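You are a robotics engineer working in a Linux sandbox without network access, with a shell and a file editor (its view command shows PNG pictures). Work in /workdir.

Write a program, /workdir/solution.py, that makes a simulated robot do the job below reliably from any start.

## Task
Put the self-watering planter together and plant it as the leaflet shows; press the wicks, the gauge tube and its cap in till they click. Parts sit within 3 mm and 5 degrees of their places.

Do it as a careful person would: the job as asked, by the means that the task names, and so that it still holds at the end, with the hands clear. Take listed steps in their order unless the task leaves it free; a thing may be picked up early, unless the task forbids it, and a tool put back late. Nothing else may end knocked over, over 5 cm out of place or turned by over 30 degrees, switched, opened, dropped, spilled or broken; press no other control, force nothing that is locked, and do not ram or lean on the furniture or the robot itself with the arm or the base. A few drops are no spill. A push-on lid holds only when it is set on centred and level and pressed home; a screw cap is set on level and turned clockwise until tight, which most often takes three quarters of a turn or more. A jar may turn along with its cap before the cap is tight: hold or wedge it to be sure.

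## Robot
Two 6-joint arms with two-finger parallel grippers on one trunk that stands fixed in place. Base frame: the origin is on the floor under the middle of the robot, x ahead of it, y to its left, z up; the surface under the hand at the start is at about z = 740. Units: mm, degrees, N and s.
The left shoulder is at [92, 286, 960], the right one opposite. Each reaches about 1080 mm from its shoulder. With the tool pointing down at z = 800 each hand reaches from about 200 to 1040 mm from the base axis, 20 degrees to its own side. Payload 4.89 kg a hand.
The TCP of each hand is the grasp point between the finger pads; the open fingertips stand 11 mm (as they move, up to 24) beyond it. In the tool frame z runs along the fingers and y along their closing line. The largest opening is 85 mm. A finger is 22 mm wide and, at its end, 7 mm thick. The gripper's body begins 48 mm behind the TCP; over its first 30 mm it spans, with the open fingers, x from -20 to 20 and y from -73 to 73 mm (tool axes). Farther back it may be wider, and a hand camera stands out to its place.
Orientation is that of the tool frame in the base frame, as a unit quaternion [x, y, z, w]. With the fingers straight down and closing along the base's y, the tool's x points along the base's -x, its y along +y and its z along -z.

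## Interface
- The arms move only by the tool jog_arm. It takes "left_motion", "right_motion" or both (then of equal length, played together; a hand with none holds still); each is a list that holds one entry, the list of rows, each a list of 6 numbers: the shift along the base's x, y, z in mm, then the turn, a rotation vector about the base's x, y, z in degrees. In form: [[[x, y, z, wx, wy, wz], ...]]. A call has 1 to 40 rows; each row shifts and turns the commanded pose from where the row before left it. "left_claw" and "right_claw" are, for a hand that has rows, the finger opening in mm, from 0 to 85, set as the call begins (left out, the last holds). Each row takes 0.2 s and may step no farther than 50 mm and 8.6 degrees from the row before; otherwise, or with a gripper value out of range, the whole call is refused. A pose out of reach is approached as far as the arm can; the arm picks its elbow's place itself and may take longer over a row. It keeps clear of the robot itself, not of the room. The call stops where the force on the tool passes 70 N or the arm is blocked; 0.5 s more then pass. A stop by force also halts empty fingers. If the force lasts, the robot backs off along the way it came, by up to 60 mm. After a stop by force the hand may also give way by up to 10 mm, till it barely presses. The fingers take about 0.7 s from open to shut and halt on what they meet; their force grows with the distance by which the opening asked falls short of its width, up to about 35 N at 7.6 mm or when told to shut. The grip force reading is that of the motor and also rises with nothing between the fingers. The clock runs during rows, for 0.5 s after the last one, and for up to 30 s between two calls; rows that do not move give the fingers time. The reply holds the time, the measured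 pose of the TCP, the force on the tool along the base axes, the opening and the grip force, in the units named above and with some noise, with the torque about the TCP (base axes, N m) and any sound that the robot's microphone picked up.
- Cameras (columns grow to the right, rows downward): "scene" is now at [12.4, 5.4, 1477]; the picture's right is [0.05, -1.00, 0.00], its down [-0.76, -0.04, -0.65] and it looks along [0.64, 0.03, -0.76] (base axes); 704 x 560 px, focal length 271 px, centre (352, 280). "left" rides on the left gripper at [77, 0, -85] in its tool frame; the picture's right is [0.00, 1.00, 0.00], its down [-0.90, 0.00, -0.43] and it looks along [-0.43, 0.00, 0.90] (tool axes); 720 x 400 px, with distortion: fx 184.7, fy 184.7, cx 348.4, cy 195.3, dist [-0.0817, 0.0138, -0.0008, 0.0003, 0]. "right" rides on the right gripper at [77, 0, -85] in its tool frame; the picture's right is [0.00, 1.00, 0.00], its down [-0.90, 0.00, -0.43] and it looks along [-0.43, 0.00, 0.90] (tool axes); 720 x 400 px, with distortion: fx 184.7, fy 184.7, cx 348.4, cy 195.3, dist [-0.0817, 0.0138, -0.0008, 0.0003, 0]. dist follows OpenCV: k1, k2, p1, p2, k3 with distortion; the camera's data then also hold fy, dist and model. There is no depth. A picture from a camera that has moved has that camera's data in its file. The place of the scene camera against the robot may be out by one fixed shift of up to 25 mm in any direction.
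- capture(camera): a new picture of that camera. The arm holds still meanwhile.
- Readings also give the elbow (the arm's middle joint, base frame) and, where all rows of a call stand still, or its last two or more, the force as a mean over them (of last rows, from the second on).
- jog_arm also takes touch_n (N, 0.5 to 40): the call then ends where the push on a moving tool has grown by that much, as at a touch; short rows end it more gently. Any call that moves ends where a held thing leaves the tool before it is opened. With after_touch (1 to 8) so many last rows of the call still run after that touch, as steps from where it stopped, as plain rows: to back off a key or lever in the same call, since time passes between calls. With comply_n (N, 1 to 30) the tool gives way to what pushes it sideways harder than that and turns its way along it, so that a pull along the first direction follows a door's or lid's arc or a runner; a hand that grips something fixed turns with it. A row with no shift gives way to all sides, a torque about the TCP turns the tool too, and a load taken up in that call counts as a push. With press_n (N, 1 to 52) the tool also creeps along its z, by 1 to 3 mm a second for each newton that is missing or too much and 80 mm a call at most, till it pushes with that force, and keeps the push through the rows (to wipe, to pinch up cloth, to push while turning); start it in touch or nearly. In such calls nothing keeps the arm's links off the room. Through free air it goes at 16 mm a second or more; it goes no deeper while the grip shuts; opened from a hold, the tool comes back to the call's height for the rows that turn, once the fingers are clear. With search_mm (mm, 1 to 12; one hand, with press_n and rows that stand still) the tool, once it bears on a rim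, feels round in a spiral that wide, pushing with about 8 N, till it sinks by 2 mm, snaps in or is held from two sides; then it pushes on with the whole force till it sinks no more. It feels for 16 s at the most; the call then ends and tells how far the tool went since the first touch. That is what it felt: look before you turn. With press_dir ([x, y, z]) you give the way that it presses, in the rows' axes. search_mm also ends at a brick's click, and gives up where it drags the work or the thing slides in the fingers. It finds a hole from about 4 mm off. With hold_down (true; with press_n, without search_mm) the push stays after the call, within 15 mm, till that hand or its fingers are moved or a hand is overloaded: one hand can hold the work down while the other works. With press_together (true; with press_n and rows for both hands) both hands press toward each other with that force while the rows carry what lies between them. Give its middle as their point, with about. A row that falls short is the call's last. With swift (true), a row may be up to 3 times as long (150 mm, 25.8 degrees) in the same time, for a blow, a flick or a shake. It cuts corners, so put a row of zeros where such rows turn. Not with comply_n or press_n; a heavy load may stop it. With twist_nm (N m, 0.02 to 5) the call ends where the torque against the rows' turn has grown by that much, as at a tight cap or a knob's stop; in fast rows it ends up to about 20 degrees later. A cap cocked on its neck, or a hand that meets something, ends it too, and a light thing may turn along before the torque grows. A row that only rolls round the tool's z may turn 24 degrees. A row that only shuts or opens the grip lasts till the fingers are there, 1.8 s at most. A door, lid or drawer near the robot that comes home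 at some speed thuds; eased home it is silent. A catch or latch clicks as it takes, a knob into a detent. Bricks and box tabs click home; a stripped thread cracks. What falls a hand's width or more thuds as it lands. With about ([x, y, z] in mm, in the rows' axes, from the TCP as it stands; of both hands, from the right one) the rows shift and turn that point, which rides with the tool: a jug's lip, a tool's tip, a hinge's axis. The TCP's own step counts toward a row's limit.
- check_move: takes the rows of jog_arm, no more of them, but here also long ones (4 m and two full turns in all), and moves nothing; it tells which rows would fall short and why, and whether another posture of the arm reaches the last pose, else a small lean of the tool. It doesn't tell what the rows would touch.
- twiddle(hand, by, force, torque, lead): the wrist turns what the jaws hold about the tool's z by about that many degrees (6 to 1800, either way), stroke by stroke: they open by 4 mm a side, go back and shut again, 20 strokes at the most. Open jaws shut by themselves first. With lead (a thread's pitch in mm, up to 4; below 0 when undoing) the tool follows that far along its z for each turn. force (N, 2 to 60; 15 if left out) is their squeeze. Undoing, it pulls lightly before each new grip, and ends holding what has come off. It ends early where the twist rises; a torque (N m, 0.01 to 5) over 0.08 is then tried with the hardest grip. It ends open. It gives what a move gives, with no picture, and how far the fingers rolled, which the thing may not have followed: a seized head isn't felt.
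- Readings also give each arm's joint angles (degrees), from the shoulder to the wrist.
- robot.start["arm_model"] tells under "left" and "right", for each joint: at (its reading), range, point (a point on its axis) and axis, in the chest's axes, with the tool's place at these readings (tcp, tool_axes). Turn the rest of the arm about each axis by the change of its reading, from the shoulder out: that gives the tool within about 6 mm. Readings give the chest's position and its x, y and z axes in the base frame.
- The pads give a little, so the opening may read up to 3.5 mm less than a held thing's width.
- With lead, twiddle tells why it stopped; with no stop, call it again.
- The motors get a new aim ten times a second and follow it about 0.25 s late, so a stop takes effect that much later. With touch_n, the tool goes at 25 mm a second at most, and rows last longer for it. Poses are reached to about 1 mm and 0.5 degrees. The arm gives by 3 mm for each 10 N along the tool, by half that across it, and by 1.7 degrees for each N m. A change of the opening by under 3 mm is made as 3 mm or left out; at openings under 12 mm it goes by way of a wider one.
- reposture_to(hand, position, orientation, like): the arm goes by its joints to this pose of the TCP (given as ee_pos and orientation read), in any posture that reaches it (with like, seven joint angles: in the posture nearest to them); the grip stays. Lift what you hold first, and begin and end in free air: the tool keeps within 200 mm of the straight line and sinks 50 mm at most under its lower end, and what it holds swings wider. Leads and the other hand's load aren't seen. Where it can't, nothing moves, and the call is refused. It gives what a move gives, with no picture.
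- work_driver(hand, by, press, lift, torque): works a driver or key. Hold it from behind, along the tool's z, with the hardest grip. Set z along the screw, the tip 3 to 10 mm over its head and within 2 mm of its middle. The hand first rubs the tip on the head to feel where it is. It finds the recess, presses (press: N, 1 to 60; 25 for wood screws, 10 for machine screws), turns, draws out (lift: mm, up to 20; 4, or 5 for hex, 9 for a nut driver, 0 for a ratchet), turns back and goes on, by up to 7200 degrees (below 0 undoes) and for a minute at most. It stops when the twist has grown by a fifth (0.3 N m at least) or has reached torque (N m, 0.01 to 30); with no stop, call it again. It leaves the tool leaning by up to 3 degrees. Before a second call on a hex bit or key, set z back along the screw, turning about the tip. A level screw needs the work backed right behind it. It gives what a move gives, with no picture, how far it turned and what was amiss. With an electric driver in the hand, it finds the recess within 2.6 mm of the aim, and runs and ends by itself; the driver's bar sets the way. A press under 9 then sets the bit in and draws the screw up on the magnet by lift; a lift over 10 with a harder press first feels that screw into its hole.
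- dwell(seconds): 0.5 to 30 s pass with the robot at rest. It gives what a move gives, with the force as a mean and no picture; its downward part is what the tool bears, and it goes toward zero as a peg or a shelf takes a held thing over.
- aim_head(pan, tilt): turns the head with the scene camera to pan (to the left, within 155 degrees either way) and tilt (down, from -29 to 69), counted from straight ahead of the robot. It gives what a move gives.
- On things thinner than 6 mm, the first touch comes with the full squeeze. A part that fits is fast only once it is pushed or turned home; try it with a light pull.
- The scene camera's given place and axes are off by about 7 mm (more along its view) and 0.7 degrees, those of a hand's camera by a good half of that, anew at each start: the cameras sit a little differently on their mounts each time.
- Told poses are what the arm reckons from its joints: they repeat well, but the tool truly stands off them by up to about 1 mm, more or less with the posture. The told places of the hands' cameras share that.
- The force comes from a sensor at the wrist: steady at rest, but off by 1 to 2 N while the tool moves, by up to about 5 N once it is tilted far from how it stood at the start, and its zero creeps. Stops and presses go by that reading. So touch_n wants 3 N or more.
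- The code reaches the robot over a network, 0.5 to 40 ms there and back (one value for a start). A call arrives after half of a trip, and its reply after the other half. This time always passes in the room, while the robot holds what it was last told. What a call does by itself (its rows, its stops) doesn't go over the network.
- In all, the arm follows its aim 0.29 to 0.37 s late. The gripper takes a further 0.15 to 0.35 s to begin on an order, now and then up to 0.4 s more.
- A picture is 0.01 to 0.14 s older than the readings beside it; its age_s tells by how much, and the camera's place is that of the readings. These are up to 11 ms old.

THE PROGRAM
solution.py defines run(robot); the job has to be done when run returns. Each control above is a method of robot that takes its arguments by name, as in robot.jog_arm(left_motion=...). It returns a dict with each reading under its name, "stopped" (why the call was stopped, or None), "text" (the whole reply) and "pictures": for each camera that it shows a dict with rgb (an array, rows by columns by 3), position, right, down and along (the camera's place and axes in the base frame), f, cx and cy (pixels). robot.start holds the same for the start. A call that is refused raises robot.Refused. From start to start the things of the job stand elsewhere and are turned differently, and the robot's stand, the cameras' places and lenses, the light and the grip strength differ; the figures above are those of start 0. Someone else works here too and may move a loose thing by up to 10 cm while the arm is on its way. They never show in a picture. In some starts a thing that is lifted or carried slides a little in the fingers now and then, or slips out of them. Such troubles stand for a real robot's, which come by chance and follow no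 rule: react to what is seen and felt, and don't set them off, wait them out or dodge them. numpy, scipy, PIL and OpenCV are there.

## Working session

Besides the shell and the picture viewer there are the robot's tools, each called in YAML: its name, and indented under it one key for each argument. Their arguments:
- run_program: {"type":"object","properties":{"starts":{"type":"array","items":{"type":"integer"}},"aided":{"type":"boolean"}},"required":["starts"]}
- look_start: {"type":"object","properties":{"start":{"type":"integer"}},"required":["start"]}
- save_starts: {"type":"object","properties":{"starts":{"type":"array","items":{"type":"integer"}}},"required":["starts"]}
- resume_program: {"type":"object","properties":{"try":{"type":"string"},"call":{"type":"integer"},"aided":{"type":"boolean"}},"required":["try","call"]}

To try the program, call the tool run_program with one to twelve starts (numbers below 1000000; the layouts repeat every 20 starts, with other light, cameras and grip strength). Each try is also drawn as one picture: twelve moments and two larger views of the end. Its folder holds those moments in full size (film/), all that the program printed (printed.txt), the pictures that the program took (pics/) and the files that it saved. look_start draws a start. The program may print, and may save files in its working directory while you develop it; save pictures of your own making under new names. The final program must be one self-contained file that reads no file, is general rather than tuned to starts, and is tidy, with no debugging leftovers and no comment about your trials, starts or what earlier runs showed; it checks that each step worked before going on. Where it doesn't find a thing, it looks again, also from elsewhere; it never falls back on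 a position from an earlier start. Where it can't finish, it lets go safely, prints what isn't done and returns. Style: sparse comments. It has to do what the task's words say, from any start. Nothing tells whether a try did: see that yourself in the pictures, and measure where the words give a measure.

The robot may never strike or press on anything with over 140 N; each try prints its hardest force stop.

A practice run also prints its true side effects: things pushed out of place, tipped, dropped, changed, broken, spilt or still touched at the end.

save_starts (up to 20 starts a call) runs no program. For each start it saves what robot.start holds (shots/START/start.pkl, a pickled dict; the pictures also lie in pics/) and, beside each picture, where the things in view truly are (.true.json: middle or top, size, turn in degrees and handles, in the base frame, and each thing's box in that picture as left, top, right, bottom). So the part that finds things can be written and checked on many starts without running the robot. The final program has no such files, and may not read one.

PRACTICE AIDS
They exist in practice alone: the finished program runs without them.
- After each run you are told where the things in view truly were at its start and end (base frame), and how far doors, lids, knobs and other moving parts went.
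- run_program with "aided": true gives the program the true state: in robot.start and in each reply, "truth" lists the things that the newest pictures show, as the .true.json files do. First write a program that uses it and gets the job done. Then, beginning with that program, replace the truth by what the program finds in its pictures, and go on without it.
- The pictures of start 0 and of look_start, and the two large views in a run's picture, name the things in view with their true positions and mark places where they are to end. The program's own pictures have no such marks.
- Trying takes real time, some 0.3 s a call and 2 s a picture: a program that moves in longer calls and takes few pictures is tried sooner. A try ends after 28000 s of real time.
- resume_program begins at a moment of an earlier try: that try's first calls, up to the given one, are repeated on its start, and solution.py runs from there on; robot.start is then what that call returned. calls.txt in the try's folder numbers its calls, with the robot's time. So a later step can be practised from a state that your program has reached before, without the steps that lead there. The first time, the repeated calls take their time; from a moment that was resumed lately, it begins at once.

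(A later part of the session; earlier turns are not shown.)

```bash
cd /workdir; cat src/d_kinds.py src/e_scene.py
```

```text
# ---------------------------------------------------------------- the parts

(OTHER, BLUE, CREAM, GREY, MOSS, WOOD, CLAY, RED, YELLOW, BLACK, LEAF, PINK, PURPLE) = range(13)
PLANTS = ("green", "pink", "purple", "white")
STATIONS = (-138.0, -64.0, 10.0, 84.0)
GAUGE, ROW, RAIL = 150.0, 12.0, -40.0
WICK_HOLES = [(-50.0, y) for y in (-75.0, -25.0, 25.0, 75.0)]
LABEL_SLOTS = [(x, y) for x in (-40.0, 40.0) for y in (-22.0, 22.0)]


def colours(view):
    """Each pixel's colour class."""
    if "colours" not in view.layers:
        c = np.log(cv2.GaussianBlur(view.raw, (0, 0), 0.7) / view.white + 0.02)
        warm, green = c[..., 0] - c[..., 2], c[..., 1] - (c[..., 0] + c[..., 2]) / 2
        light = np.exp(c.mean(2))
        rules = [(RED, (warm > 0.92) & (green < -0.2) & (light > 0.4)),
                 (YELLOW, (warm > 0.85) & (green > 0.15)),
                 (LEAF, green > 0.3),
                 (PINK, (green < -0.22) & (warm > 0.55)),
                 (PURPLE, green < -0.22),
                 (CLAY, (warm > 0.95) & (light > 0.35)),
                 (WOOD, (warm > 0.6) & (light > 0.35)),
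                 (MOSS, (green > 0.1) & (light > 0.25)),
                 (BLUE, (warm < 0.14) & (light > 0.33)),
                 (BLACK, light < 0.5),
                 (CREAM, (warm > 0.26) & (light > 0.85)),
                 (GREY, light > 0)]
        view.layers["colours"] = np.select([r for _, r in rules], [n for n, _ in rules]).astype(np.uint8)
    return view.layers["colours"]


def patch(length, width, z, x=0.0, y=0.0):
    xs, ys = (np.linspace(-s / 2, s / 2, int(s / 3) + 1) for s in (length, width))
    return box(xs + x, ys + y, [z])


def border(length, width, z, x=0.0, y=0.0):
    corners = oblong(length, width, z, x, y)
    return trace(corners, np.roll(corners, -1, 0), 3)[0]


def slab(length, width, low, high, x=0.0, y=0.0):
    return np.vstack([oblong(length, width, z, x, y) for z in (low, high)])


def rod(radius, low, high, x=0.0, y=0.0):
    """A body for clearance: half sizes, middle, rounding of the upright edges."""
    return np.array([radius, radius, (high - low) / 2]), np.array([x, y, (high + low) / 2]), radius


def brick(length, width, low, high, x=0.0, y=0.0):
    return np.array([length, width, high - low]) / 2, np.array([x, y, (high + low) / 2]), 0.0


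class Kind:
    """edges are matched in pictures; marks (colours, points, weight) find it in a plan."""

    def __init__(self, name, edges, bodies, marks=(), yaws=(0,), stiffness=LEVEL, least=0.5):
        self.name, self.edges, self.bodies, self.marks = name, edges, bodies, marks
        self.yaws, self.stiffness, self.least = yaws, stiffness, least
        self.slope = None
        corners = np.vstack([middle + half * s for half, middle, _ in bodies for s in (-1, 1)])
        self.cloud = np.vstack([
            turned_solid((r, m[2] - h[2]), (r, m[2] + h[2]), x=m[0], y=m[1])[::2] if r
            else m + box(*np.outer(h, (-1, 1))) for h, m, r in bodies])
        self.radius = np.linalg.norm(self.cloud[:, :2], axis=1).max()
        self.height = corners[:, 2].max()


def board(name, length, width, height, x, extra=()):
    woody = (WOOD, CLAY)
    return Kind(name, [Face(oblong(length, width, height, x), WARM, 0.3, only=False), *extra],
                [brick(length, width, 0, height, x)],
                [(woody, patch(length - 8, width - 8, height, x), 1.0),
                 (woody, border(length + 16, width + 16, height, x), -1.0),
                 ((BLUE,), border(length + 30, width + 30, 0, x), 0.4)], range(0, 360, 6), least=0.65)


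HOLES = [(26.7, x) for x in STATIONS] + [(12.3, GAUGE)]
RIM = [Face(oblong(382, 116, 75), LIGHT, 0.3)]
SOCKETS = [Face(ring(r, 19, x, ROW, 20), LIGHT, 0.3, only=True)
           for r, x in [(11.6, x) for x in STATIONS] + [(17, GAUGE)]]
TROUGH = Kind(
    "trough", RIM + [Face(oblong(368.7, 102.7, 74)[::-1], LIGHT, 0.3, only=True)] + SOCKETS,
    [brick(382, 13, 0, 66, 0, s * 51.5) for s in (-1, 1)] + [brick(13, 116, 0, 66, s * 184.5) for s in (-1, 1)]
    + [brick(382, 7, 0, 75, 0, s * 54.5) for s in (-1, 1)] + [brick(7, 116, 0, 75, s * 187.5) for s in (-1, 1)]
    + [brick(382, 116, 0, 19)],
    [((CREAM,), border(374, 108, 75), 1.0), ((CREAM,), border(404, 138, 75), -0.7),
     ((BLUE,), border(420, 154, 0), 0.4)], range(0, 180, 4), least=0.7)

PLATE = np.array([p for p in patch(356, 90, 8) if all(np.hypot(p[0] - x, p[1] - ROW) > r + 3 for r, x in HOLES)])
DECK_HOLES = [Face(ring(r, 8, x, ROW)[::-1], GREEN, 0.2, only=False) for r, x in HOLES]
DECK_SLOTS = [Face(oblong(15, 5, 25, x, RAIL)[::-1], LIGHT, 0.15, spacing=1.6) for x in STATIONS]
DECK = Kind(
    "deck", [Face(oblong(366.3, 100.4, 8), GREEN, 0.2, only=False)] + DECK_HOLES + DECK_SLOTS,
    [brick(366, 100, 0, 8), brick(346, 14, 0, 25, 0, RAIL)],
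    [((MOSS,), PLATE, 1.2), ((MOSS,), np.vstack([ring(r * 0.6, 8, x, ROW) for r, x in HOLES]), -0.7),
     ((MOSS,), border(380, 114, 8), -0.5)], range(0, 360, 3), least=0.55)

RACK = board("parts rack", 96, 190, 19.3, -25)
RACK.marks += [((YELLOW,), ring(7, 33, 0, 60), 0.6)]
LABEL_RACK = board("label rack", 152, 84, 20.5, 0)
LABEL_RACK.marks += [((LEAF, PINK, PURPLE), np.vstack([patch(40, 0, 38, x, y) for x, y in LABEL_SLOTS]), 0.8)]
LABEL_RACK.yaws = range(0, 180, 6)

SHEET = np.array([[0, -210, 5], [150, -210, 265], [150, 210, 265], [0, 210, 5]], float)
LEAFLET = Kind(
    "leaflet", [Lines(SHEET, np.roll(SHEET, -1, 0), (1.0, 0.0, -0.5), 0.3, 8.0)],
    [brick(200, 422, 0, 267, 98)],
    [(shades, patch(0, width, 5 + x * 260 / 150, x + dx, y), weight / 3)
     for x in (4, 50, 100) for shades, width, dx, y, weight in (
         ((CREAM,), 400, 0, 0, 1.5), ((CREAM,), 15, 0, 228, -0.5), ((CREAM,), 15, 0, -228, -0.5))]
    + [((CREAM,), patch(0, 400, 0, -12), -0.7)], range(-30, 31, 5), least=0.75)
LEAFLET.slope = np.array([-0.866, 0.0, 0.5])

BASKET = Kind(
    "basket", [Solid(turned_solid((21.3, 0), (29.3, 33), (29.3, 44)), (0.4, 0.0, -1.0), 0.12, (32, 45))],
    [rod(25, 0, 33), rod(29.5, 33, 44)],
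    [((BLACK,), ring(26, 44), 0.6), ((BLACK,), ring(17, 10), 0.5), ((BLACK,), ring(36, 44), -0.4),
     ((LEAF, PINK, PURPLE, MOSS), ring(9, 80), -0.8), ((BLUE,), ring(42, 0), 0.3)], stiffness=ROUND, least=0.68)

BALL = Solid(turned_solid((18, 0), (21.7, 40), (21.7, 52)), (0.0, -0.3, -0.7), 0.2, (1, 52.1))
SEEDLING = Kind(
    "seedling", [BALL], [rod(22, 0, 52), rod(23, 52, 86), rod(17, 86, 100)],
    [((BLUE,), ring(11, 12), -0.4), ((BLUE,), ring(11, 80), -0.5), ((BLACK,), ring(14, 35), 0.5),
     ((LEAF, PINK, PURPLE, MOSS), ring(11, 72), 0.7), ((BLUE,), ring(36, 0), 0.3), ((BLUE,), ring(36, 60), 0.3)],
    stiffness=ROUND, least=0.85)

WICK_SHAPE = turned_solid((5, 0), (6, 1.5), (6, 31), (3.4, 38))
LYING = Pose([-19, 0, 6], spin([0, 90, 0]))
WICK = Kind("wick", [Solid(WICK_SHAPE, ORANGE, 0.25, spacing=1.0)], [rod(6, 0, 38)], stiffness=ROUND)
LYING_WICK = Kind(
    "wick", [Solid(LYING(WICK_SHAPE), ORANGE, 0.3, spacing=1.0)], [brick(38, 12, 0, 12)],
    [((CLAY, WOOD), patch(28, 4, 6), 1.0), ((CLAY, WOOD), border(54, 28, 6), -1.0),
     ((BLUE,), border(56, 30, 0), 0.3)], range(0, 180, 15), least=0.55)

TUBE = Kind("gauge tube", [], [rod(11.5, 0, 114)], stiffness=ROUND)
REDNESS = (1.0, -1.0, 0.0)
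FLOAT = Kind("float", [Solid(turned_solid((5.7, 89), (5.7, 105), (3.5, 108)), REDNESS, 0.3, spacing=1.0),
                       Solid(turned_solid((2.3, 35), (2.3, 89)), REDNESS, 0.3, (42, 80))],
             [rod(7.7, 0, 108)], stiffness=ROUND)
CAP = Kind("cap", [Solid(turned_solid((15.3, 0), (15.3, 14)), (0.0, 0.8, -1.0), 0.4)], [rod(15.3, 0, 14)],
           [((YELLOW,), ring(9, 14), 1.0)], stiffness=ROUND)
LABELS = {colour: Kind("label", [Solid(slab(56, 4, 16, 44), mix, 0.2, (16.5, 45))], [brick(56, 5, 16, 44), brick(14, 4, 0, 16)])
          for colour, mix in zip(PLANTS, ((-0.7, 1.0, -0.3), (0.5, -1.0, 0.5), (0.3, -1.0, 0.7), (0.0, 0.3, 0.7)))}


class Thing:
    def __init__(self, kind, pose, colour="", on=None):
        self.kind, self.pose, self.colour, self.on = kind, pose, colour, on

    def __str__(self):
        return f"{self.colour} {self.kind.name}".strip()

    @property
    def root(self):
        return self.on.root if self.on else self

    def distance(self, points):
        """How far each point is from the thing; below 0 inside it."""
        local = self.pose.inv()(points)
        best = np.inf
        for half, middle, rounding in self.kind.bodies:
            q = abs(local - middle) - half
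            flat_q = q[..., :2] + rounding
            side = np.linalg.norm(np.maximum(flat_q, 0), axis=-1) + np.minimum(flat_q.max(-1), 0) - rounding
            outside = np.hypot(np.maximum(side, 0), np.maximum(q[..., 2], 0))
            best = np.minimum(best, outside + np.minimum(np.maximum(side, q[..., 2]), 0))
        return best if self.kind.slope is None else np.maximum(best, local @ self.kind.slope - 5)


def showing(views, points, shades):
    """The share of the points' sightings that have one of the colours."""
    hits = total = 0.0
    for view in views:
        pixels, ray = view.project(points), points - view.lens.p
        weight = view.sees(pixels) * (ray @ view.lens.z > 20) / np.sum(ray * ray, 1) ** 2
        hits += weight @ np.isin(view.sample(colours(view), pixels, True), shades)
        total += weight.sum()
    return hits / total if total else 0.0


class Plan:
    """Colour votes of several views, on level grids over a part of the table."""

    CELL = 3.0

    def __init__(self, views, low=(200, -640), high=(1240, 700)):
        self.views = views
        self.xs, self.ys = (np.arange(a, b, self.CELL) for a, b in zip(low, high))
        self.levels = {}

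    def share(self, shades, z):
        if z not in self.levels:
            grid = np.stack(np.meshgrid(self.xs, self.ys, [TABLE + z], indexing="ij"), -1)[:, :, 0]
            votes = np.zeros((13,) + grid.shape[:2], np.float32)
            votes[OTHER] = 1e-3
            rows, columns = np.indices(grid.shape[:2])
            for view in self.views:
                pixels, ray = view.project(grid), grid - view.lens.p
                weight = np.maximum(-unit(ray)[..., 2], 0) ** 4 * view.sees(pixels)
                weight *= (ray @ view.lens.z > 20) * (abs(view.plain(grid)).max(-1) < 2.5)
                votes[view.sample(colours(view), pixels, True), rows, columns] += weight
            self.levels[z] = (votes / votes.sum(0)).astype(np.float16)
        return self.levels[z][list(shades)].sum(0, dtype=np.float32)

    def search(self, kind, low, high):
        """Likely poses of a kind of thing between two corners, the best first."""
        half = int(max(np.linalg.norm(points[:, :2], axis=1).max() for _, points, _ in kind.marks) / self.CELL) + 2
        maps = [self.share(shades, points[0, 2]) for shades, points, _ in kind.marks]
        scores = np.zeros((len(kind.yaws),) + maps[0].shape, np.float32)
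        for score, yaw in zip(scores, kind.yaws):
            for share, (_, points, weight) in zip(maps, kind.marks):
                cells = (flat(0, 0, yaw)(points)[:, :2] / self.CELL).round().astype(int) + half
                kernel = np.zeros((2 * half + 1,) * 2, np.float32)
                np.add.at(kernel, tuple(cells.T), weight / len(cells))
                score += cv2.filter2D(share, -1, kernel, borderType=cv2.BORDER_CONSTANT)
        best = scores.max(0) * np.outer(*((a > l) & (a < h) for a, l, h in zip((self.xs, self.ys), low, high)))
        while best.max() > kind.least:
            i, j = np.unravel_index(best.argmax(), best.shape)
            cv2.circle(best, (int(j), int(i)), int(max(kind.radius, 16) / self.CELL), 0, -1)
            yield flat(self.xs[i], self.ys[j], kind.yaws[scores[:, i, j].argmax()])


# ---------------------------------------------------------------- what stands where

LEAVES = {"green": ((LEAF,), 85), "pink": ((PINK,), 95), "purple": ((PURPLE,), 80), "white": ((GREY, CREAM), 95)}
PAINT = {"green": (LEAF, MOSS), "pink": (PINK,), "purple": (PURPLE,), "white": (GREY, CREAM)}
WANTED = ((LEAFLET, 1), (TROUGH, 1), (DECK, 1), (RACK, 1), (LABEL_RACK, 1), (SEEDLING, 4), (BASKET, 4))


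def near(views, pose, count):
    return sorted(views, key=lambda v: np.linalg.norm(v.lens.p - pose.p))[:count]


def half_turn(pose):
    return pose * flat(0, 0, 180, 0)


def mismatch(parts, pose, views):
    rows = np.vstack([measure(parts, pose, view, 3) for view in views])
    return np.mean(1 - rows[:, 1] * np.exp(-(rows[:, 0] / 0.8) ** 2)) if len(rows) else 1.0


def refine(kind, guess, views):
    """Fits a thing to the pictures, either way round where a plan can't tell."""
    views = near(views, guess, 12 if kind.radius > 80 else 4)
    guesses = [guess, half_turn(guess)] if kind in (TROUGH, LYING_WICK) else [guess]
    fits = [fit(kind.edges, g, views, kind.stiffness) for g in guesses]
    pose, quality = min(fits, key=lambda f: mismatch(SOCKETS if kind is TROUGH else kind.edges, f[0], views))
    if kind is LABEL_RACK and pose.R[1, 0] > 0:
        pose = half_turn(pose)
    return pose, quality


def taper(pose, view):
    """How much more a lying wick, seen from over its middle, narrows at its +x end than at the other."""
    xs, ys = np.arange(-24, 24.1, 0.25), np.arange(-9, 9.1, 0.25)
    tint = view.sample(view.layer(ORANGE), view.project(pose(box(xs, ys, [6])))).reshape(len(xs), -1)
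    table, clay = np.median(tint[:, [0, -1]]), np.median(tint[abs(xs) < 10][:, abs(ys) < 2])
    widths = np.clip((tint - table) / max(clay - table, 0.1) * 5 - 2, 0, 1).sum(1) / 4
    body = widths[np.argmax(widths > 3):len(xs) - np.argmax(widths[::-1] > 3)]
    if not 140 < len(body) < 180:
        return 0.0
    first, last = (end[28:44].mean() - end[4:20].mean() for end in (body, body[::-1]))
    return last - first


def foliage(views, pose, colour):
    shades, z = LEAVES[colour]
    return showing(views, pose(np.vstack([ring(r, z, count=12) for r in (4, 9)])), shades)


class Scene:
    def __init__(self):
        self.things = []
        self.low, self.high = np.array([200.0, -560.0]), np.array([1100.0, 660.0])

    def all(self, *kinds):
        return [t for t in self.things if t.kind in kinds]

    def one(self, kind):
        return self.all(kind)[0]

    def add(self, kind, pose, colour="", on=None):
        self.things.append(Thing(kind, pose, colour, on))

    def shift(self, thing, pose):
        """Gives a thing a new pose; what rests on it goes along."""
        for other in self.things:
            if other.on is thing:
                self.shift(other, pose * thing.pose.inv() * other.pose)
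        thing.pose = pose

    def find_table(self, views):
        plan = Plan(views)
        blue = plan.share((BLUE,), 0) > 0.5
        for i, axis in enumerate((plan.xs, plan.ys)):
            across = blue.sum(1 - i) * Plan.CELL
            runs = np.split(np.arange(len(axis)), np.flatnonzero(across < 30))
            wide = [axis[k] for k in max(runs, key=len) if across[k] > 250]
            if len(wide) > 100:
                self.low[i], self.high[i] = wide[0], wide[-1]

    def sightings(self, kind, plan, skip=()):
        """Poses of things of a kind that stand free on the table and are not known yet."""
        for guess in plan.search(kind, self.low, self.high):
            if all(t.distance(guess.p + UP * 5) > 5 for t in self.things if t not in skip):
                pose, quality = refine(kind, guess, plan.views)
                if quality > 0.28 and apart(pose, guess) < 15:
                    yield pose

    def read(self, views):
        """Finds every part anew; returns the names of those that are missing."""
        self.things = []
        self.find_table(views)
        plan = Plan(views, self.low - 120, self.high + 120)
        for kind, count in WANTED:
            for _, pose in zip(range(count), self.sightings(kind, plan)):
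                self.add(kind, pose)
        missing = [kind.name for kind, count in WANTED if len(self.all(kind)) < count]
        if missing:
            return missing
        self.read_racks(views)
        for _, pose in zip(range(4 - len(self.all(WICK))), self.sightings(LYING_WICK, plan)):
            self.add(LYING_WICK, pose)
        seedlings = self.all(SEEDLING)
        scores = [[foliage(views, s.pose, c) for c in PLANTS] for s in seedlings]
        for seedling, index in zip(seedlings, linear_sum_assignment(scores, maximize=True)[1]):
            seedling.colour = PLANTS[index]
        return ["wick"] * (4 - len(self.all(WICK, LYING_WICK)))

    def read_racks(self, views):
        rack, stand = self.one(RACK), self.one(LABEL_RACK)
        for kind, place in ((TUBE, (0, -60, 5)), (FLOAT, (0, 0, 5)), (CAP, (0, 60, 19.3))):
            self.add(kind, rack.pose * Pose(place), on=rack)
        for x, y in WICK_HOLES:
            clay = showing(views, rack.pose(ring(2, 37, x, y, 8)), (CLAY,))
            if clay - showing(views, rack.pose(ring(3, 19, x, y, 8)), (BLACK,)) > 0.15:
                self.add(WICK, rack.pose * Pose([x, y, 5]), on=rack)
        places = [stand.pose * Pose([x, y, 7]) for x, y in LABEL_SLOTS]
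        scores = [[showing(views, p(patch(44, 0, 39)), PAINT[c]) for c in PLANTS] for p in places]
        for place, index in zip(places, linear_sum_assignment(scores, maximize=True)[1]):
            self.add(LABELS[PLANTS[index]], place, PLANTS[index], stand)

    def presence(self, thing, view):
        """How well a picture bears a thing out; None if it isn't in plain view."""
        corners = thing.pose(thing.kind.cloud[::len(thing.kind.cloud) // 17 + 1])
        offset = view.lens.p - corners
        distance = np.linalg.norm(offset, axis=1).min()
        if distance > 230 + 2.5 * min(thing.kind.radius, 60) or np.mean(view.sees(view.project(corners))) < 0.7:
            return None
        if np.median(np.linalg.norm(view.plain(corners), axis=1)) > 1.5:
            return None
        rays = corners + np.linspace(0.05, 0.8, 16)[:, None, None] * offset
        if any(np.mean(t.distance(rays).min(0) < 2) > 0.2 for t in self.things if t.root is not thing):
            return None
        rows = measure(thing.kind.edges, thing.pose, view, 3.5)
        return rows[:, 1].mean() if len(rows) > 20 else None

    def clearance(self, balls, skip=(), enough=40.0):
        """The least distance from balls (x, y, z, radius) to the things and the walls."""
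        points, radii = balls[:, :3], balls[:, 3]
        best = min(enough, (self.high[0] + 35 - points[:, 0] - radii).min(),
                   (points[:, 1] - radii - self.low[1] + 35).min(), (points[:, 2] - radii - TABLE).min() * 20)
        for thing in self.things:
            if thing not in skip:
                offset = points - thing.pose.p
                size = np.hypot(thing.kind.radius, thing.kind.height)
                close = (offset[:, 2] - radii < best + (thing.kind.height if thing.pose.R[2, 2] > 0.999 else size))
                close &= np.hypot(offset[:, 0], offset[:, 1]) - radii < size + best
                if close.any():
                    best = min(best, (thing.distance(points[close]) - radii[close]).min())
        return best
```

```bash
cd /workdir; cat src/f_arm.py src/g_plan.py
```

```text
# ---------------------------------------------------------------- the arms

def lattice(corners, spacing=9.0):
    """Points that fill a block given by its eight corners."""
    block = corners.reshape(2, 2, 2, 3)
    for axis in range(3):
        first, last = np.moveaxis(block, axis, 0)
        count = int(np.ceil(np.linalg.norm(last - first, axis=-1).max() / spacing)) + 1
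        block = np.moveaxis(np.linspace(first, last, count), 0, axis)
    return block.reshape(-1, 3)


@lru_cache(None)
def tool_balls(gap):
    """The gripper, its camera and the flange as balls (x, y, z, radius) in the tool frame."""
    parts = gripper_parts(gap) + [box((-20, 20), (-44, 44), (-100, -80))]
    points = np.vstack([lattice(part) for part in parts] + [ring(r, -82, count=16) for r in (25, 37)])
    big = [[0, 0, z, 40] for z in (-115, -140, -165, -190)] + [[42, 0, -125, 28]]
    big += [[80, y, z, 27] for y in (-10, 10) for z in (-94, -115)]
    return np.vstack([np.c_[points, np.zeros(len(points))], big])


class Posture:
    """How an arm stands for a tool pose; sign is 1 for the left arm and -1 for the right."""

    def __init__(self, sign, tool):
        base = np.array([60.0, 420.0 * sign, 960.0])
        wrist = tool.p - 242 * tool.z
        out = max(np.hypot(*(wrist - base)[:2]), 135)
        self.heading = np.degrees(np.arctan2(*(wrist - base)[1::-1]) + sign * np.arcsin(134 / out))
        lateral = heading(self.heading + 90)
        axis = unit(np.cross(tool.z, lateral))
        bend = wrist - 100 * axis
        knuckle = bend + sign * 134 * lateral
        self.span = np.linalg.norm(knuckle - base)
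        self.roll = np.degrees(np.arctan2(-axis @ tool.R[:, 1], -axis @ tool.R[:, 0]))
        self.ok = out > 230 and 240 < self.span < 810 and abs(self.roll) < 171 and abs(tool.z @ lateral) < 0.87
        forward = (knuckle - base) / self.span
        along = min((self.span ** 2 + 425 ** 2 - 392 ** 2) / (2 * self.span), 425)
        elbow = base + forward * along + np.cross(forward, lateral) * np.sqrt(425 ** 2 - along ** 2)
        links = [(wrist + 20 * tool.z, wrist - 25 * tool.z, 2, 52), (wrist, bend - 25 * axis, 4, 52),
                 (bend, knuckle + sign * 20 * lateral, 4, 52), (knuckle, elbow, 8, 48),
                 (elbow, elbow - sign * 150 * lateral, 3, 70)]
        self.balls = np.vstack([np.c_[np.linspace(a, b, n), np.full(n, r + 5.0)] for a, b, n, r in links])


def lean_and_yaw(pose):
    lean = swing(-UP, pose.z)
    return lean, Pose(R=spin(-lean) @ pose.R @ DOWN.as_matrix().T).yaw


def glide(sign, a, b, stride, turn=7.5):
    """Poses from a to b in even steps, turning the way round that the wrist allows."""
    (lean_a, yaw_a), (lean_b, yaw_b) = lean_and_yaw(a), lean_and_yaw(b)
    first, last = Posture(sign, a), Posture(sign, b)
    expected = last.roll - first.roll + last.heading - first.heading
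    swept = expected + wrap(yaw_b - yaw_a - expected)
    count = int(max(np.linalg.norm(b.p - a.p) / stride, np.hypot(swept, np.linalg.norm(lean_b - lean_a)) / turn)) + 1
    return [tool_pose(a.p + (b.p - a.p) * t, yaw_a + swept * t, lean_a + (lean_b - lean_a) * t)
            for t in np.arange(1, count + 1) / count]


class Hand:
    def __init__(self, robot, side):
        self.robot, self.side = robot, side
        self.sign = 1 if side == "left" else -1
        self.mount, self.white = LENS, 1.0
        self.load = self.hold = None
        self.clicked = False
        self.read(robot.start)
        self.claw = 85.0
        self.home = tool_pose([340, 380 if side == "left" else -330, 1090])

    def read(self, reply):
        key = self.side + "_"
        self.pose = Pose(reply[key + "ee_pos"], Rot.from_quat(reply[key + "orientation"]).as_matrix())
        self.gap = reply[key + "finger_gap"]
        self.force = np.array(reply.get(key + "mean force", reply[key + "wrist_force"]), float)
        self.text = reply.get("text", "")
        self.clicked |= any(word in self.text for word in ("snap", "click"))

    def jog(self, poses, claw=None, still=2, **options):
        """Goes through the poses; tells whether a touch ended the move."""
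        path = [self.pose, *poses]
        rows = [[float(v) for v in np.r_[b.p - a.p, turn_between(a, b)]] for a, b in zip(path, path[1:])]
        rows += [STILL] * still
        if claw is not None:
            self.claw = options[self.side + "_claw"] = float(np.clip(claw, 0, 85))
        for start in range(0, len(rows), 40):
            reply = self.robot.jog_arm(**{self.side + "_motion": [rows[start:start + 40]]}, **options)
            options.pop(self.side + "_claw", None)
            self.read(reply)
            trace_call(self, path[-1], reply, options)  #DBG
            if reply["stopped"] and "as was asked" in reply["stopped"]:
                return True
            if reply["stopped"] or "out of reach" in self.text:
                raise Trouble(f"the {self.side} hand stopped: {reply['stopped'] or 'out of reach'}")
        return False

    def go(self, goal, stride=20.0, **options):
        return self.jog(glide(self.sign, self.pose, goal, stride), **options)

    def lift(self, by, stride, **options):
        return self.go(self.pose.raised(by), stride, **options)

    def grip(self, claw):
        self.jog([], claw, still=4 + int(abs(claw - self.gap) / 20))

    def picture(self):
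        return self.robot.capture(camera=self.side)["pictures"][self.side]

    def view(self, picture, pose):
        view = View(picture, pose * self.mount, max(self.gap - 0.4, 0), self.white)
        view.hide_gripper(pose)
        trace_view(self, picture, pose)  #DBG
        return view

    def look(self):
        return self.view(self.picture(), self.pose)

    def balls(self, pose, gap=None, cargo=None):
        tool = tool_balls(round(self.claw if gap is None else gap))
        if cargo is not None:
            tool = np.vstack([tool, np.c_[cargo, np.zeros(len(cargo))]])
        return np.vstack([np.c_[pose(tool[:, :3]), tool[:, 3]], Posture(self.sign, pose).balls])


# ---------------------------------------------------------------- grasps and ways

AROUND = range(0, 360, 15)
LEANING = (0, 12, -12, 22, -22, 32, -32, 42, -42)


class Grip:
    """A way to hold a thing: the pads reach down to low and cross its axis bite above their tips."""

    def __init__(self, width, low, bite, spare, claw=0.0, at=(0, 0), yaws=(0, 180), tilts=LEANING, cost=0.0):
        self.width, self.low, self.bite, self.spare = width, low, bite, spare
        self.claw, self.at, self.yaws, self.tilts, self.cost = claw, at, yaws, tilts, cost

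    def tool(self, yaw=0, tilt=0):
        """The tool's pose in the thing's frame."""
        aim = flat(0, 0, yaw, 0) * tool_pose([0, 0, 0], 0, [0, -tilt, 0])
        slant = np.radians(abs(tilt))
        crossing = np.r_[self.at, self.low + self.bite * np.cos(slant) + 11 * np.sin(slant)]
        shift = aim.R[:, 0] * np.sign(tilt) * min(abs(tilt) / 6, 6)
        return aim.moved(crossing - aim.z * (tip_reach(self.width) - self.bite) + shift * [1, 1, 0])


def spins(kind, pose):
    """The poses that are as good as the given one."""
    return [Pose(pose.p, spin([0, 0, yaw])) for yaw in AROUND] if kind.stiffness is ROUND else [pose]


class Planner:
    def __init__(self, scene, hands):
        self.scene, self.hands = scene, hands

    def other(self, hand):
        return self.hands[hand is self.hands[0]]

    def room(self, hand, pose, gap=None, skip=(), cargo=None, enough=14.0, partner=None):
        """The least clearance of an arm at a pose, or -99 if it can't get there."""
        if not Posture(hand.sign, pose).ok:
            return -99.0
        balls = hand.balls(pose, gap, cargo)
        other = self.other(hand)
        mine, theirs = balls[balls[:, 3] > 0], other.balls(partner or other.home, 85)
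        mine, theirs = (np.vstack([b[b[:, 3] > 0], np.r_[p([0, 0, -35]), 70]])
                        for b, p in ((mine, pose), (theirs, partner or other.home)))
        between = np.linalg.norm(mine[:, None, :3] - theirs[:, :3], axis=2) - mine[:, 3:] - theirs[:, 3]
        return min(self.scene.clearance(balls, skip, enough), between.min() - 10)

    def rate(self, hand, pose, gaps, skip):
        """Higher where there is more room round the hand; far below 0 where it would touch."""
        if not Posture(hand.sign, pose.raised(90)).ok:
            return -99.0
        tight = min(self.room(hand, pose, gap, skip) for gap in gaps)
        room = self.room(hand, pose.raised(9), gaps[-1], skip) if 0 < tight < 14 else tight
        return room - 10 * max(1 - tight, 0) - abs(Posture(hand.sign, pose).roll) / 90

    def placing(self, hand, thing, grip, hold, goal):
        """The best of the goal's equal poses for a thing held so, with its rating."""
        gaps = [grip.width + 7]
        rated = [(self.rate(hand, g * hold.inv(), gaps, [thing]), g) for g in spins(thing.kind, goal)]
        return max(rated, key=lambda r: r[0])

    def grasp(self, thing, grips, goal=None, hands=None, skip=()):
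        """The best rating, hand, grip, pose of the thing, and tool pose in its frame."""
        best = (-np.inf,)
        poses = spins(thing.kind, thing.pose)
        ways = [(grip.cost + abs(tilt) / 4, grip, tilt) for grip in grips for tilt in grip.tilts]
        for cost, grip, tilt in sorted(ways, key=lambda w: w[0]):
            gaps = (grip.width, grip.width + grip.spare)
            for hand in hands or self.hands:
                bonus = min(hand.sign * thing.pose.p[1] / 200, 0) - cost
                for yaw in grip.yaws if len(poses) == 1 else (0,):
                    if best[0] < 13 + bonus:
                        tool = grip.tool(yaw, tilt)
                        score, pose = max(((self.rate(hand, p * tool, gaps, [thing, *skip]), p) for p in poses),
                                          key=lambda r: r[0])
                        if goal and score + bonus > best[0]:
                            later = self.placing(hand, thing, grip, tool.inv(), goal)[0]
                            score = min(score, later) + 0.1 * (max(score, later) - 14)
                        best = max(best, (score + bonus, hand, grip, pose, tool), key=lambda o: o[0])
        return best

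    def free_spot(self, hand, thing):
        """A pose on the table with much room round it, where the held thing can be laid down."""
        grid = box(np.arange(self.scene.low[0] + 90, 800, 15), np.arange(-250, 500, 15), [TABLE])
        room = np.min([t.distance(grid + UP * z) - z / 2 for t in self.scene.things if t is not thing
                       for z in (5, 40, 70)], 0)
        worth = np.minimum(room, 70) - abs(grid[:, 1] - 200 * hand.sign) / 60 - abs(grid[:, 0] - 550) / 30
        for spot in grid[np.argsort(-worth)][:200:4]:
            poses = [flat(*spot[:2], yaw) for yaw in AROUND]
            score, pose = max(((self.rate(hand, p * hand.hold.inv(), [hand.gap + 12], [thing]), p) for p in poses),
                              key=lambda r: r[0])
            if score > 9:
                return pose
        raise Trouble("no free spot on the table")

    def way(self, hand, goal, stride):
        """Poses that lead to the goal through free air."""
        start, load = hand.pose, hand.load
        cargo = hand.hold(load.kind.cloud) if load else None

        def room(pose):
            return self.room(hand, pose, None, [load], cargo, 25.0, self.other(hand).pose)

        def drawn_in(pose, by):
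            inward = unit((np.array([60, 420 * hand.sign, 0]) - pose.p) * [1, 1, 0])
            return pose.moved(inward * by * (pose.p[0] > 600))

        first, last = room(start), room(goal)
        best = (-np.inf, None)
        top = max(start.p[2], goal.p[2])
        ways = [[]] + [[drawn_in(p, back).at_height(top + up) for p in (start, goal)]
                       for up, back in ((0, 0), (40, 0), (80, 0), (30, 60), (70, 80), (120, 60), (60, 170), (130, 170))]
        upright = tool_pose([560, 150 * hand.sign, 1040])
        ways += [[w[0], upright, w[1]] for w in ways[1:]]
        for stops in ways:
            stops = [start] + stops + [goal]
            path = [p for a, b in zip(stops, stops[1:]) for p in glide(hand.sign, a, b, 16)]
            slack = np.inf
            for pose in path:
                wanted = min(25, *(r - 2 + np.linalg.norm(pose.p - end.p) / 8 for r, end in ((first, start), (last, goal))))
                slack = min(slack, room(pose) - wanted)
                if slack <= best[0]:
                    break
            if slack > best[0]:
                best = (slack, stops)
            if slack >= 0:
                break
        if best[0] < -15 or last < -50:
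            raise Trouble(f"no free way for the {hand.side} hand")
        stops = best[1]
        return [p for a, b in zip(stops, stops[1:]) for p in glide(hand.sign, a, b, stride)]
```

```bash
cd /workdir; cat src/h_worker.py src/i_job.py
```

```text
# ---------------------------------------------------------------- looking, taking, setting down

SURVEY = [(470, 330, 1000, 0, 0), (670, 330, 1000, 0, 0), (860, 380, 1000, 0, 0), (770, 70, 1000, 0, 0),
          (620, 100, 980, -90, 0), (560, 60, 960, 0, -25), (560, 90, 980, 90, 0), (470, 60, 980, 0, 0)]
GRIPS = {
    WICK: Grip(12, 17.5, 12, 14), TUBE: Grip(22.6, 90, 14, 16), FLOAT: Grip(11.4, 99, 5, 16),
    CAP: Grip(30.6, 3, 6, 14), BASKET: Grip(58.6, 35, 5, 14, claw=54), SEEDLING: Grip(43, 41, 6, 20, claw=39),
    DECK: Grip(20.6, 1.2, 4, 18, at=(-27, ROW), yaws=(90, -90), tilts=(0,)),
    LYING_WICK: Grip(12, 1.5, 5, 12, at=(-17, 0), tilts=(0,)),
    **{kind: Grip(4, 35, 4.5, 14) for kind in LABELS.values()}}
# For a wick that lies far out or hemmed in: end to end, or from the side and askew if need be.
FETCHES = [Grip(38, 1.2, 2, 10, yaws=(90, -90))] + [
    Grip(width, 1.2, 2, 10, at=(x, 0), yaws=(askew, askew + 180), cost=abs(askew) / 7 + abs(x) / 8)
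    for askew, width in ((0, 12), (15, 22), (-15, 22), (30, 30), (-30, 30), (45, 35), (-45, 35), (75, 40), (-75, 40))
    for x in ((0, 14, -14) if abs(askew) < 20 else (0,))]


class Worker:
    def __init__(self, robot):
        self.hands = [Hand(robot, "left"), Hand(robot, "right")]
        self.scene = Scene()
        self.planner = Planner(self.scene, self.hands)

    def survey(self):
        views = []
        for attempt in range(3):
            for hand in self.hands:
                other = self.planner.other(hand)
                other.go(other.home, 45, still=0)
                shots = []
                for x, y, z, yaw, lean in SURVEY:
                    place = [x - 35 * attempt, hand.sign * (y + 25 * attempt), z]
                    hand.go(tool_pose(place, hand.sign * yaw, [0, lean, 0]), 45, claw=85, still=3)
                    shots.append((hand.picture(), hand.pose))
                pictures = [picture for picture, _ in shots]
                hand.mount, hand.white = find_mount(pictures)[0], table_colour(pictures)
                views += [hand.view(*shot) for shot in shots]
            missing = self.scene.read(views)
            if not missing:
                return
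        raise Trouble("not found: " + ", ".join(missing))

    def travel(self, hand, goal, claw=None):
        other = self.planner.other(hand)
        if other.load is None and np.linalg.norm(other.pose.p - other.home.p) > 5:
            other.jog(self.planner.way(other, other.home, 45), still=0)
        if claw is not None:
            hand.claw = claw
        hand.jog(self.planner.way(hand, goal, 30 if hand.load else 45), claw, still=3)

    def views_of(self, place, hand):
        """Pictures of the table round a place, from three sides."""
        outward = unit((place - [60, 420 * hand.sign, 0]) * [1, 1, 0])
        yaw = np.degrees(np.arctan2(outward[1], outward[0]))
        views = []
        for ahead, aside in ((-30, 0), (40, 80), (40, -80)):
            for back in range(0, 300, 30):
                spot = place + outward * (ahead - back) + np.cross(UP, outward) * aside
                pose = tool_pose([spot[0], spot[1], TABLE + (290 if hand.load else 200)], yaw)
                if self.planner.room(hand, pose, 85, enough=25) > 20:
                    self.travel(hand, pose, None if hand.load else 85)
                    views.append(hand.look())
                    break
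        return views

    def find_again(self, thing):
        """Looks for a thing that is not where it was."""
        hand = max(self.hands, key=lambda h: (h.load is not None, h.sign * thing.pose.p[1]))
        centre, views = thing.pose.p * [1, 1, 0], []
        for offset in ((0, 0, 0), (-110, 0, 0), (60, 130, 0), (60, -130, 0)):
            views += self.views_of(centre + offset, hand)
            reach = thing.kind.radius + 210
            plan = Plan(views, centre[:2] - reach, centre[:2] + reach)
            skip = [t for t in self.scene.things if t.root is thing or t is hand.load]
            for pose in self.scene.sightings(thing.kind, plan, skip) if views else ():
                if thing.kind is not SEEDLING or foliage(views, pose, thing.colour) > 0.1:
                    if thing.kind in (TROUGH, LYING_WICK) and abs(wrap(pose.yaw - thing.pose.yaw)) > 90:
                        pose = half_turn(pose)
                    note("found again", thing, pose.p, thing.pose.p, wrap(pose.yaw - thing.pose.yaw))  #DBG
                    return self.scene.shift(thing, pose)
        raise Trouble(f"the {thing} is not to be found")

    def sight(self, thing, view):
        """Corrects the pose of a thing, or of what it rests on; False if that had to be searched for."""
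        root = thing.root
        firm = np.maximum(root.kind.stiffness, [3, 3, 0, 0, 0, 3 * np.radians(root.kind.radius) ** 2])
        pose, quality = fit(root.kind.edges, root.pose, [view], firm)
        note("  see", root, "q", quality, "by", pose.p - root.pose.p, wrap(pose.yaw - root.pose.yaw))  #DBG
        if quality < 0.25 or apart(pose, root.pose) > 9:
            self.find_again(root)
            return False
        self.scene.shift(root, pose)
        if thing.kind is DECK and thing.on:
            pose, quality = fit(DECK_SLOTS, thing.pose, [view], (3, 3, 1e6, 1e8, 1e8, 1e8), (2.5, 2))
            note("~ slots", quality, root.pose.inv()(pose.p))  #DBG
            if quality > 0.4 and apart(pose, root.pose) < 2.2:
                self.scene.shift(thing, pose)
        return True

    def tell_ends(self, wick):
        """Finds the tapered end of a lying wick, with the camera close over its middle."""
        evidence = 0.0
        for attempt in range(5):
            options = []
            for hand in self.hands:
                for yaw in range(attempt * 10, 360, 30):
                    for height in (45, 70, 100, 130):
                        tool = tool_pose(wick.pose.p + UP * height, yaw)
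                        tool = tool.moved((tool.p - tool(hand.mount.p)) * [1, 1, 0])
                        if self.planner.room(hand, tool, 30, enough=16) > 15:
                            cost = height + abs(Posture(hand.sign, tool).roll) / 10 - hand.sign * wick.pose.p[1] / 10
                            options.append((cost, hand, tool))
                            break
            if not options:
                return False
            _, hand, tool = min(options, key=lambda o: o[0])
            self.travel(hand, tool, 30)
            view = hand.look()
            if self.sight(wick, view):
                evidence += taper(wick.pose, view)
                note("  taper", evidence, tool.p[2] - TABLE)  #DBG
                if abs(evidence) > 0.7:
                    wick.pose = wick.pose if evidence > 0 else half_turn(wick.pose)
                    return True
            else:
                evidence = 0.0
        return False

    def take(self, thing, goal=None, grips=None, hands=None):
        """Picks a thing up and returns the hand that holds it."""
        for _ in range(4):
            score, hand, grip, thing.pose, tool = self.planner.grasp(thing, grips or [GRIPS[thing.kind]], goal, hands)
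            note("take", thing, thing.pose.p, hand.side, "score", score, "yaw", lean_and_yaw(thing.pose * tool))  #DBG
            if score < -30:
                raise Trouble(f"no way to take the {thing}")
            rise = thing.kind.height - grip.low + 14
            self.travel(hand, (thing.pose * tool).raised(max(rise + 10, 85)), grip.width + grip.spare)
            if not self.sight(thing, hand.look()):
                continue
            hand.go((thing.pose * tool).raised(rise), 12, still=3)
            if not self.sight(thing, hand.look()):
                continue
            if not hand.go(thing.pose * tool, 4, touch_n=7):
                hand.grip(grip.claw)
                note("  gap", hand.gap, "force", hand.force, "off", (thing.pose * tool).inv()(hand.pose.p))  #DBG
                if (8 < hand.gap < 43) if grips else abs(hand.gap - grip.width + 1) < 4:
                    hand.load, hand.hold, thing.on = thing, hand.pose.inv() * thing.pose, None
                    hand.lift(20, 5, still=0)
                    hand.lift(65, 15)
                    return hand
                hand.grip(grip.width + grip.spare)
            hand.lift(85, 10)
        raise Trouble(f"could not take the {thing}")

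    def inspect(self, hand, view):
        """Measures how the held thing sits in the fingers."""
        thing = hand.load
        rolls = 1e8 if thing.kind.stiffness is ROUND else 30
        pose, quality = fit(thing.kind.edges, hand.pose * hand.hold, [view], (1, 3, 1, 30, 0.3, rolls), (8, 5, 3, 2, 2))
        change = hand.hold.inv() * hand.pose.inv() * pose  #DBG
        note("  held", thing, "q", quality, change.p, turn_between(Pose(), change), "gap", hand.gap)  #DBG
        if quality > 0.6 and thing.kind is not SEEDLING:
            hand.hold = hand.pose.inv() * pose

    def bring(self, hand, base, seat, entry):
        """Carries the held thing over its seat on the base, measuring both on the way down."""
        thing = hand.load
        for _ in range(4):
            score, goal = self.planner.placing(hand, thing, GRIPS[thing.kind], hand.hold, base.pose * seat)
            note("bring", thing, "score", score, lean_and_yaw(goal * hand.hold.inv()))  #DBG
            seat = base.pose.inv() * goal
            tool = (goal * hand.hold.inv()).raised(entry + 75)
            aside = tool.moved(tool.R @ [-60 if thing.kind is DECK else -30, 10, 0] * [1, 1, 0])
            free = self.planner.room(hand, aside, None, [thing], hand.hold(thing.kind.cloud)) > 8
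            self.travel(hand, aside if free else tool)
            for rise in (entry + 75, entry + 30, entry + 9)[thing.kind is not DECK:]:
                view = hand.look()
                self.inspect(hand, view)
                view.hide(hand.pose(hand.hold(thing.kind.cloud)))
                if not self.sight(base, view):
                    break
                tool = (base.pose * seat * hand.hold.inv()).raised(rise)
                over = glide(hand.sign, hand.pose, tool.at_height(hand.pose.p[2] - 5), 10)
                hand.jog(over + glide(hand.sign, over[-1], tool, 8), still=3)
            else:
                return base.pose * seat
        raise Trouble(f"could not bring the {thing} to the {base}")

    def lower(self, hand, goal, start, allowed, touch=4.0, spread=1.0):
        """Lowers the held thing from start above its goal, feeling round while it catches too high."""
        hand.clicked = False
        offsets = [np.zeros(3)] + [heading(a) * r * spread for r, n in ((1, 6), (2, 9)) for a in np.arange(n) * 360 / n]
        for offset in offsets:
            target = (goal * hand.hold.inv()).moved(offset)
            hand.go(target.raised(start), 3, still=2)
            note("  over", (hand.pose * hand.hold).p - goal.p, turn_between(goal, hand.pose * hand.hold), hand.force)  #DBG
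            touched = hand.go(target.raised(-1.5), 1.0, touch_n=touch)
            height = (hand.pose * hand.hold).p[2] - goal.p[2]
            note("  lower", touched, (hand.pose * hand.hold).p - goal.p, hand.force)  #DBG
            if height < allowed:
                return
            hand.lift(start - height + 2, 2, still=0)
        raise Trouble(f"the {hand.load} does not go in")

    def press(self, hand, floor):
        """Pushes straight down till it clicks, the tool going no lower than floor."""
        aim = hand.pose.p[2]
        while not hand.clicked and hand.force[2] < 55 and hand.pose.p[2] > floor:
            hand.lift(-2, 1.0)
            aim -= 2
        note("  press", hand.clicked, hand.pose.p[2] - floor, hand.force)  #DBG
        hand.lift(hand.pose.p[2] - aim, 2.0)
        return hand.clicked

    def push_home(self, hand, thing):
        """Presses on the top of a thing with the fingertips."""
        gap = 0 if thing.kind is WICK else 7
        _, hand, _, pose, tool = self.planner.grasp(thing, [Grip(gap, thing.kind.height, 0, 0)], hands=[hand])
        self.travel(hand, (pose * tool).raised(50), gap)
        hand.go((pose * tool).raised(12), 8, still=3)
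        hand.clicked = False
        hand.go((pose * tool).raised(-3), 1.0, touch_n=4)
        note("push", (pose * tool).inv()(hand.pose.p), hand.force)  #DBG
        clicked = self.press(hand, (pose * tool).p[2] - 4)
        hand.lift(60, 10)
        return clicked

    def release(self, hand, rise=70):
        thing, hand.load = hand.load, None
        hand.grip(hand.gap + 8)
        hand.lift(15, 4, still=0)
        hand.lift(rise - 15, 15, still=3)


# ---------------------------------------------------------------- the job

class Job(Worker):
    def hand_over(self, giver):
        """Passes a wick that is held crosswise to the other hand, which takes it end on."""
        wick, taker = giver.load, self.planner.other(giver)
        wick.kind, giver.hold = WICK, giver.hold * LYING
        down, along = unit([0, -giver.sign, -1]), unit([0, -giver.sign, 1])
        meeting = Pose([540, 0, 990], np.c_[down, np.cross(along, down), along])
        self.travel(giver, meeting * giver.hold.inv())
        self.inspect(giver, giver.look())
        wick.pose = giver.pose * giver.hold
        tool = GRIPS[WICK].tool(180)
        taker.go((wick.pose * Pose([0, 0, 150]) * tool), 40, claw=30, still=0)
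        for back in (60, 28):
            taker.go(wick.pose * Pose([0, 0, back]) * tool, 15, still=3)
            pose, quality = fit(WICK.edges, wick.pose, [taker.look()], (0.5, 0.5, 0.5, 1e8, 1e8, 1e8))
            note("  meet", quality, wick.pose.inv()(pose.p))  #DBG
            wick.pose = pose if quality > 0.3 else wick.pose
        if taker.go(wick.pose * tool, 3, touch_n=6):
            raise Trouble("the hands met")
        taker.grip(0)
        note("  gap", taker.gap, taker.force)  #DBG
        taker.load, taker.hold, giver.load = wick, taker.pose.inv() * wick.pose * flat(0, 0, 180, 0), None
        giver.grip(30)
        giver.go(giver.pose.moved(-giver.pose.z * 30), 6, still=0)
        giver.go(giver.pose.moved(-giver.pose.z * 120), 30, still=0)
        giver.go(giver.home, 45, still=0)
        return taker

    def fetch(self, wick):
        """Moves a wick that lies awkwardly to a free spot."""
        hand = self.take(wick, grips=FETCHES)
        spot = self.planner.free_spot(hand, wick)
        self.travel(hand, (spot * hand.hold.inv()).raised(85))
        hand.go((spot * hand.hold.inv()).raised(8), 12)
        hand.go(spot * hand.hold.inv(), 1.0, touch_n=3)
        wick.pose = spot
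        self.release(hand)
        self.find_again(wick)

    def put(self, hand, base, seat, entry, allowed=2.5, snaps=False, drop=0.0):
        """Sets the held thing into its seat. It enters at entry above that, and is let go at drop."""
        thing = hand.load
        goal = self.bring(hand, base, seat.raised(drop), entry - drop)
        self.lower(hand, goal, entry - drop + 5, allowed)
        clicked = not snaps or self.press(hand, (goal * hand.hold.inv()).p[2] - 2.5)
        thing.pose, thing.on = goal.raised(-drop), base
        self.release(hand)
        if not (clicked or self.push_home(hand, thing)):
            raise Trouble(f"the {thing} did not click")
        hand.look()

    def fit_wick(self, station):
        trough, seat = self.scene.one(TROUGH), Pose([station, ROW, 8])
        wick = next(w for w in self.scene.all(WICK) + self.scene.all(LYING_WICK) if w.on is not trough)
        if wick.kind is WICK:
            hand = self.take(wick, trough.pose * seat)
        else:
            for _ in range(3):
                if self.tell_ends(wick) and self.planner.grasp(wick, [GRIPS[wick.kind]])[0] > 5:
                    break
                self.fetch(wick)
            hand = self.hand_over(self.take(wick))
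        self.put(hand, trough, seat, 11, 6, True)

    def fit_part(self, kind, base, place, entry, allowed=2.5, snaps=False, drop=0.0, colour=""):
        base, seat = self.scene.one(base), Pose(place)
        thing = next(t for t in self.scene.all(kind) if t.colour == colour and t.on is not base)
        self.put(self.take(thing, base.pose * seat), base, seat, entry, allowed, snaps, drop)

    def steps(self):
        rows = list(zip(PLANTS, STATIONS))
        return [("survey", self.survey, ()),
                *((f"wick {i + 1}", self.fit_wick, (x,)) for i, x in enumerate(STATIONS)),
                ("deck", self.fit_part, (DECK, TROUGH, (0, 0, 66), 9)),
                ("tube", self.fit_part, (TUBE, TROUGH, (GAUGE, ROW, 8), 66, 6, True)),
                ("float", self.fit_part, (FLOAT, TROUGH, (GAUGE, ROW, 8), 114, 2.5, False, 20)),
                ("cap", self.fit_part, (CAP, TROUGH, (GAUGE, ROW, 111.3), 11, 6, True)),
                *((f"basket {i + 1}", self.fit_part, (BASKET, DECK, (x, ROW, -23), 31)) for i, x in enumerate(STATIONS)),
                *((f"{c} seedling", self.fit_part, (SEEDLING, DECK, (x, ROW, -18.3), 39, 3, False, 0, c)) for c, x in rows),
                *((f"{c} label", self.fit_part, (LABELS[c], DECK, (x, RAIL, 11), 14, 4, False, 4.5, c)) for c, x in rows)]


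def run(robot):
    job = Job(robot)
    steps = job.steps()
    steps = resume(job, steps)  #DBG
    for index, (name, step, arguments) in enumerate(steps):
        try:
            checkpoint(job, name)  #DBG
            step(*arguments)
        except Trouble as trouble:
            print(f"Stopped: {trouble}. Not done:", ", ".join(s[0] for s in steps[index:]))
            break
    checkpoint(job, "end")  #DBG
```

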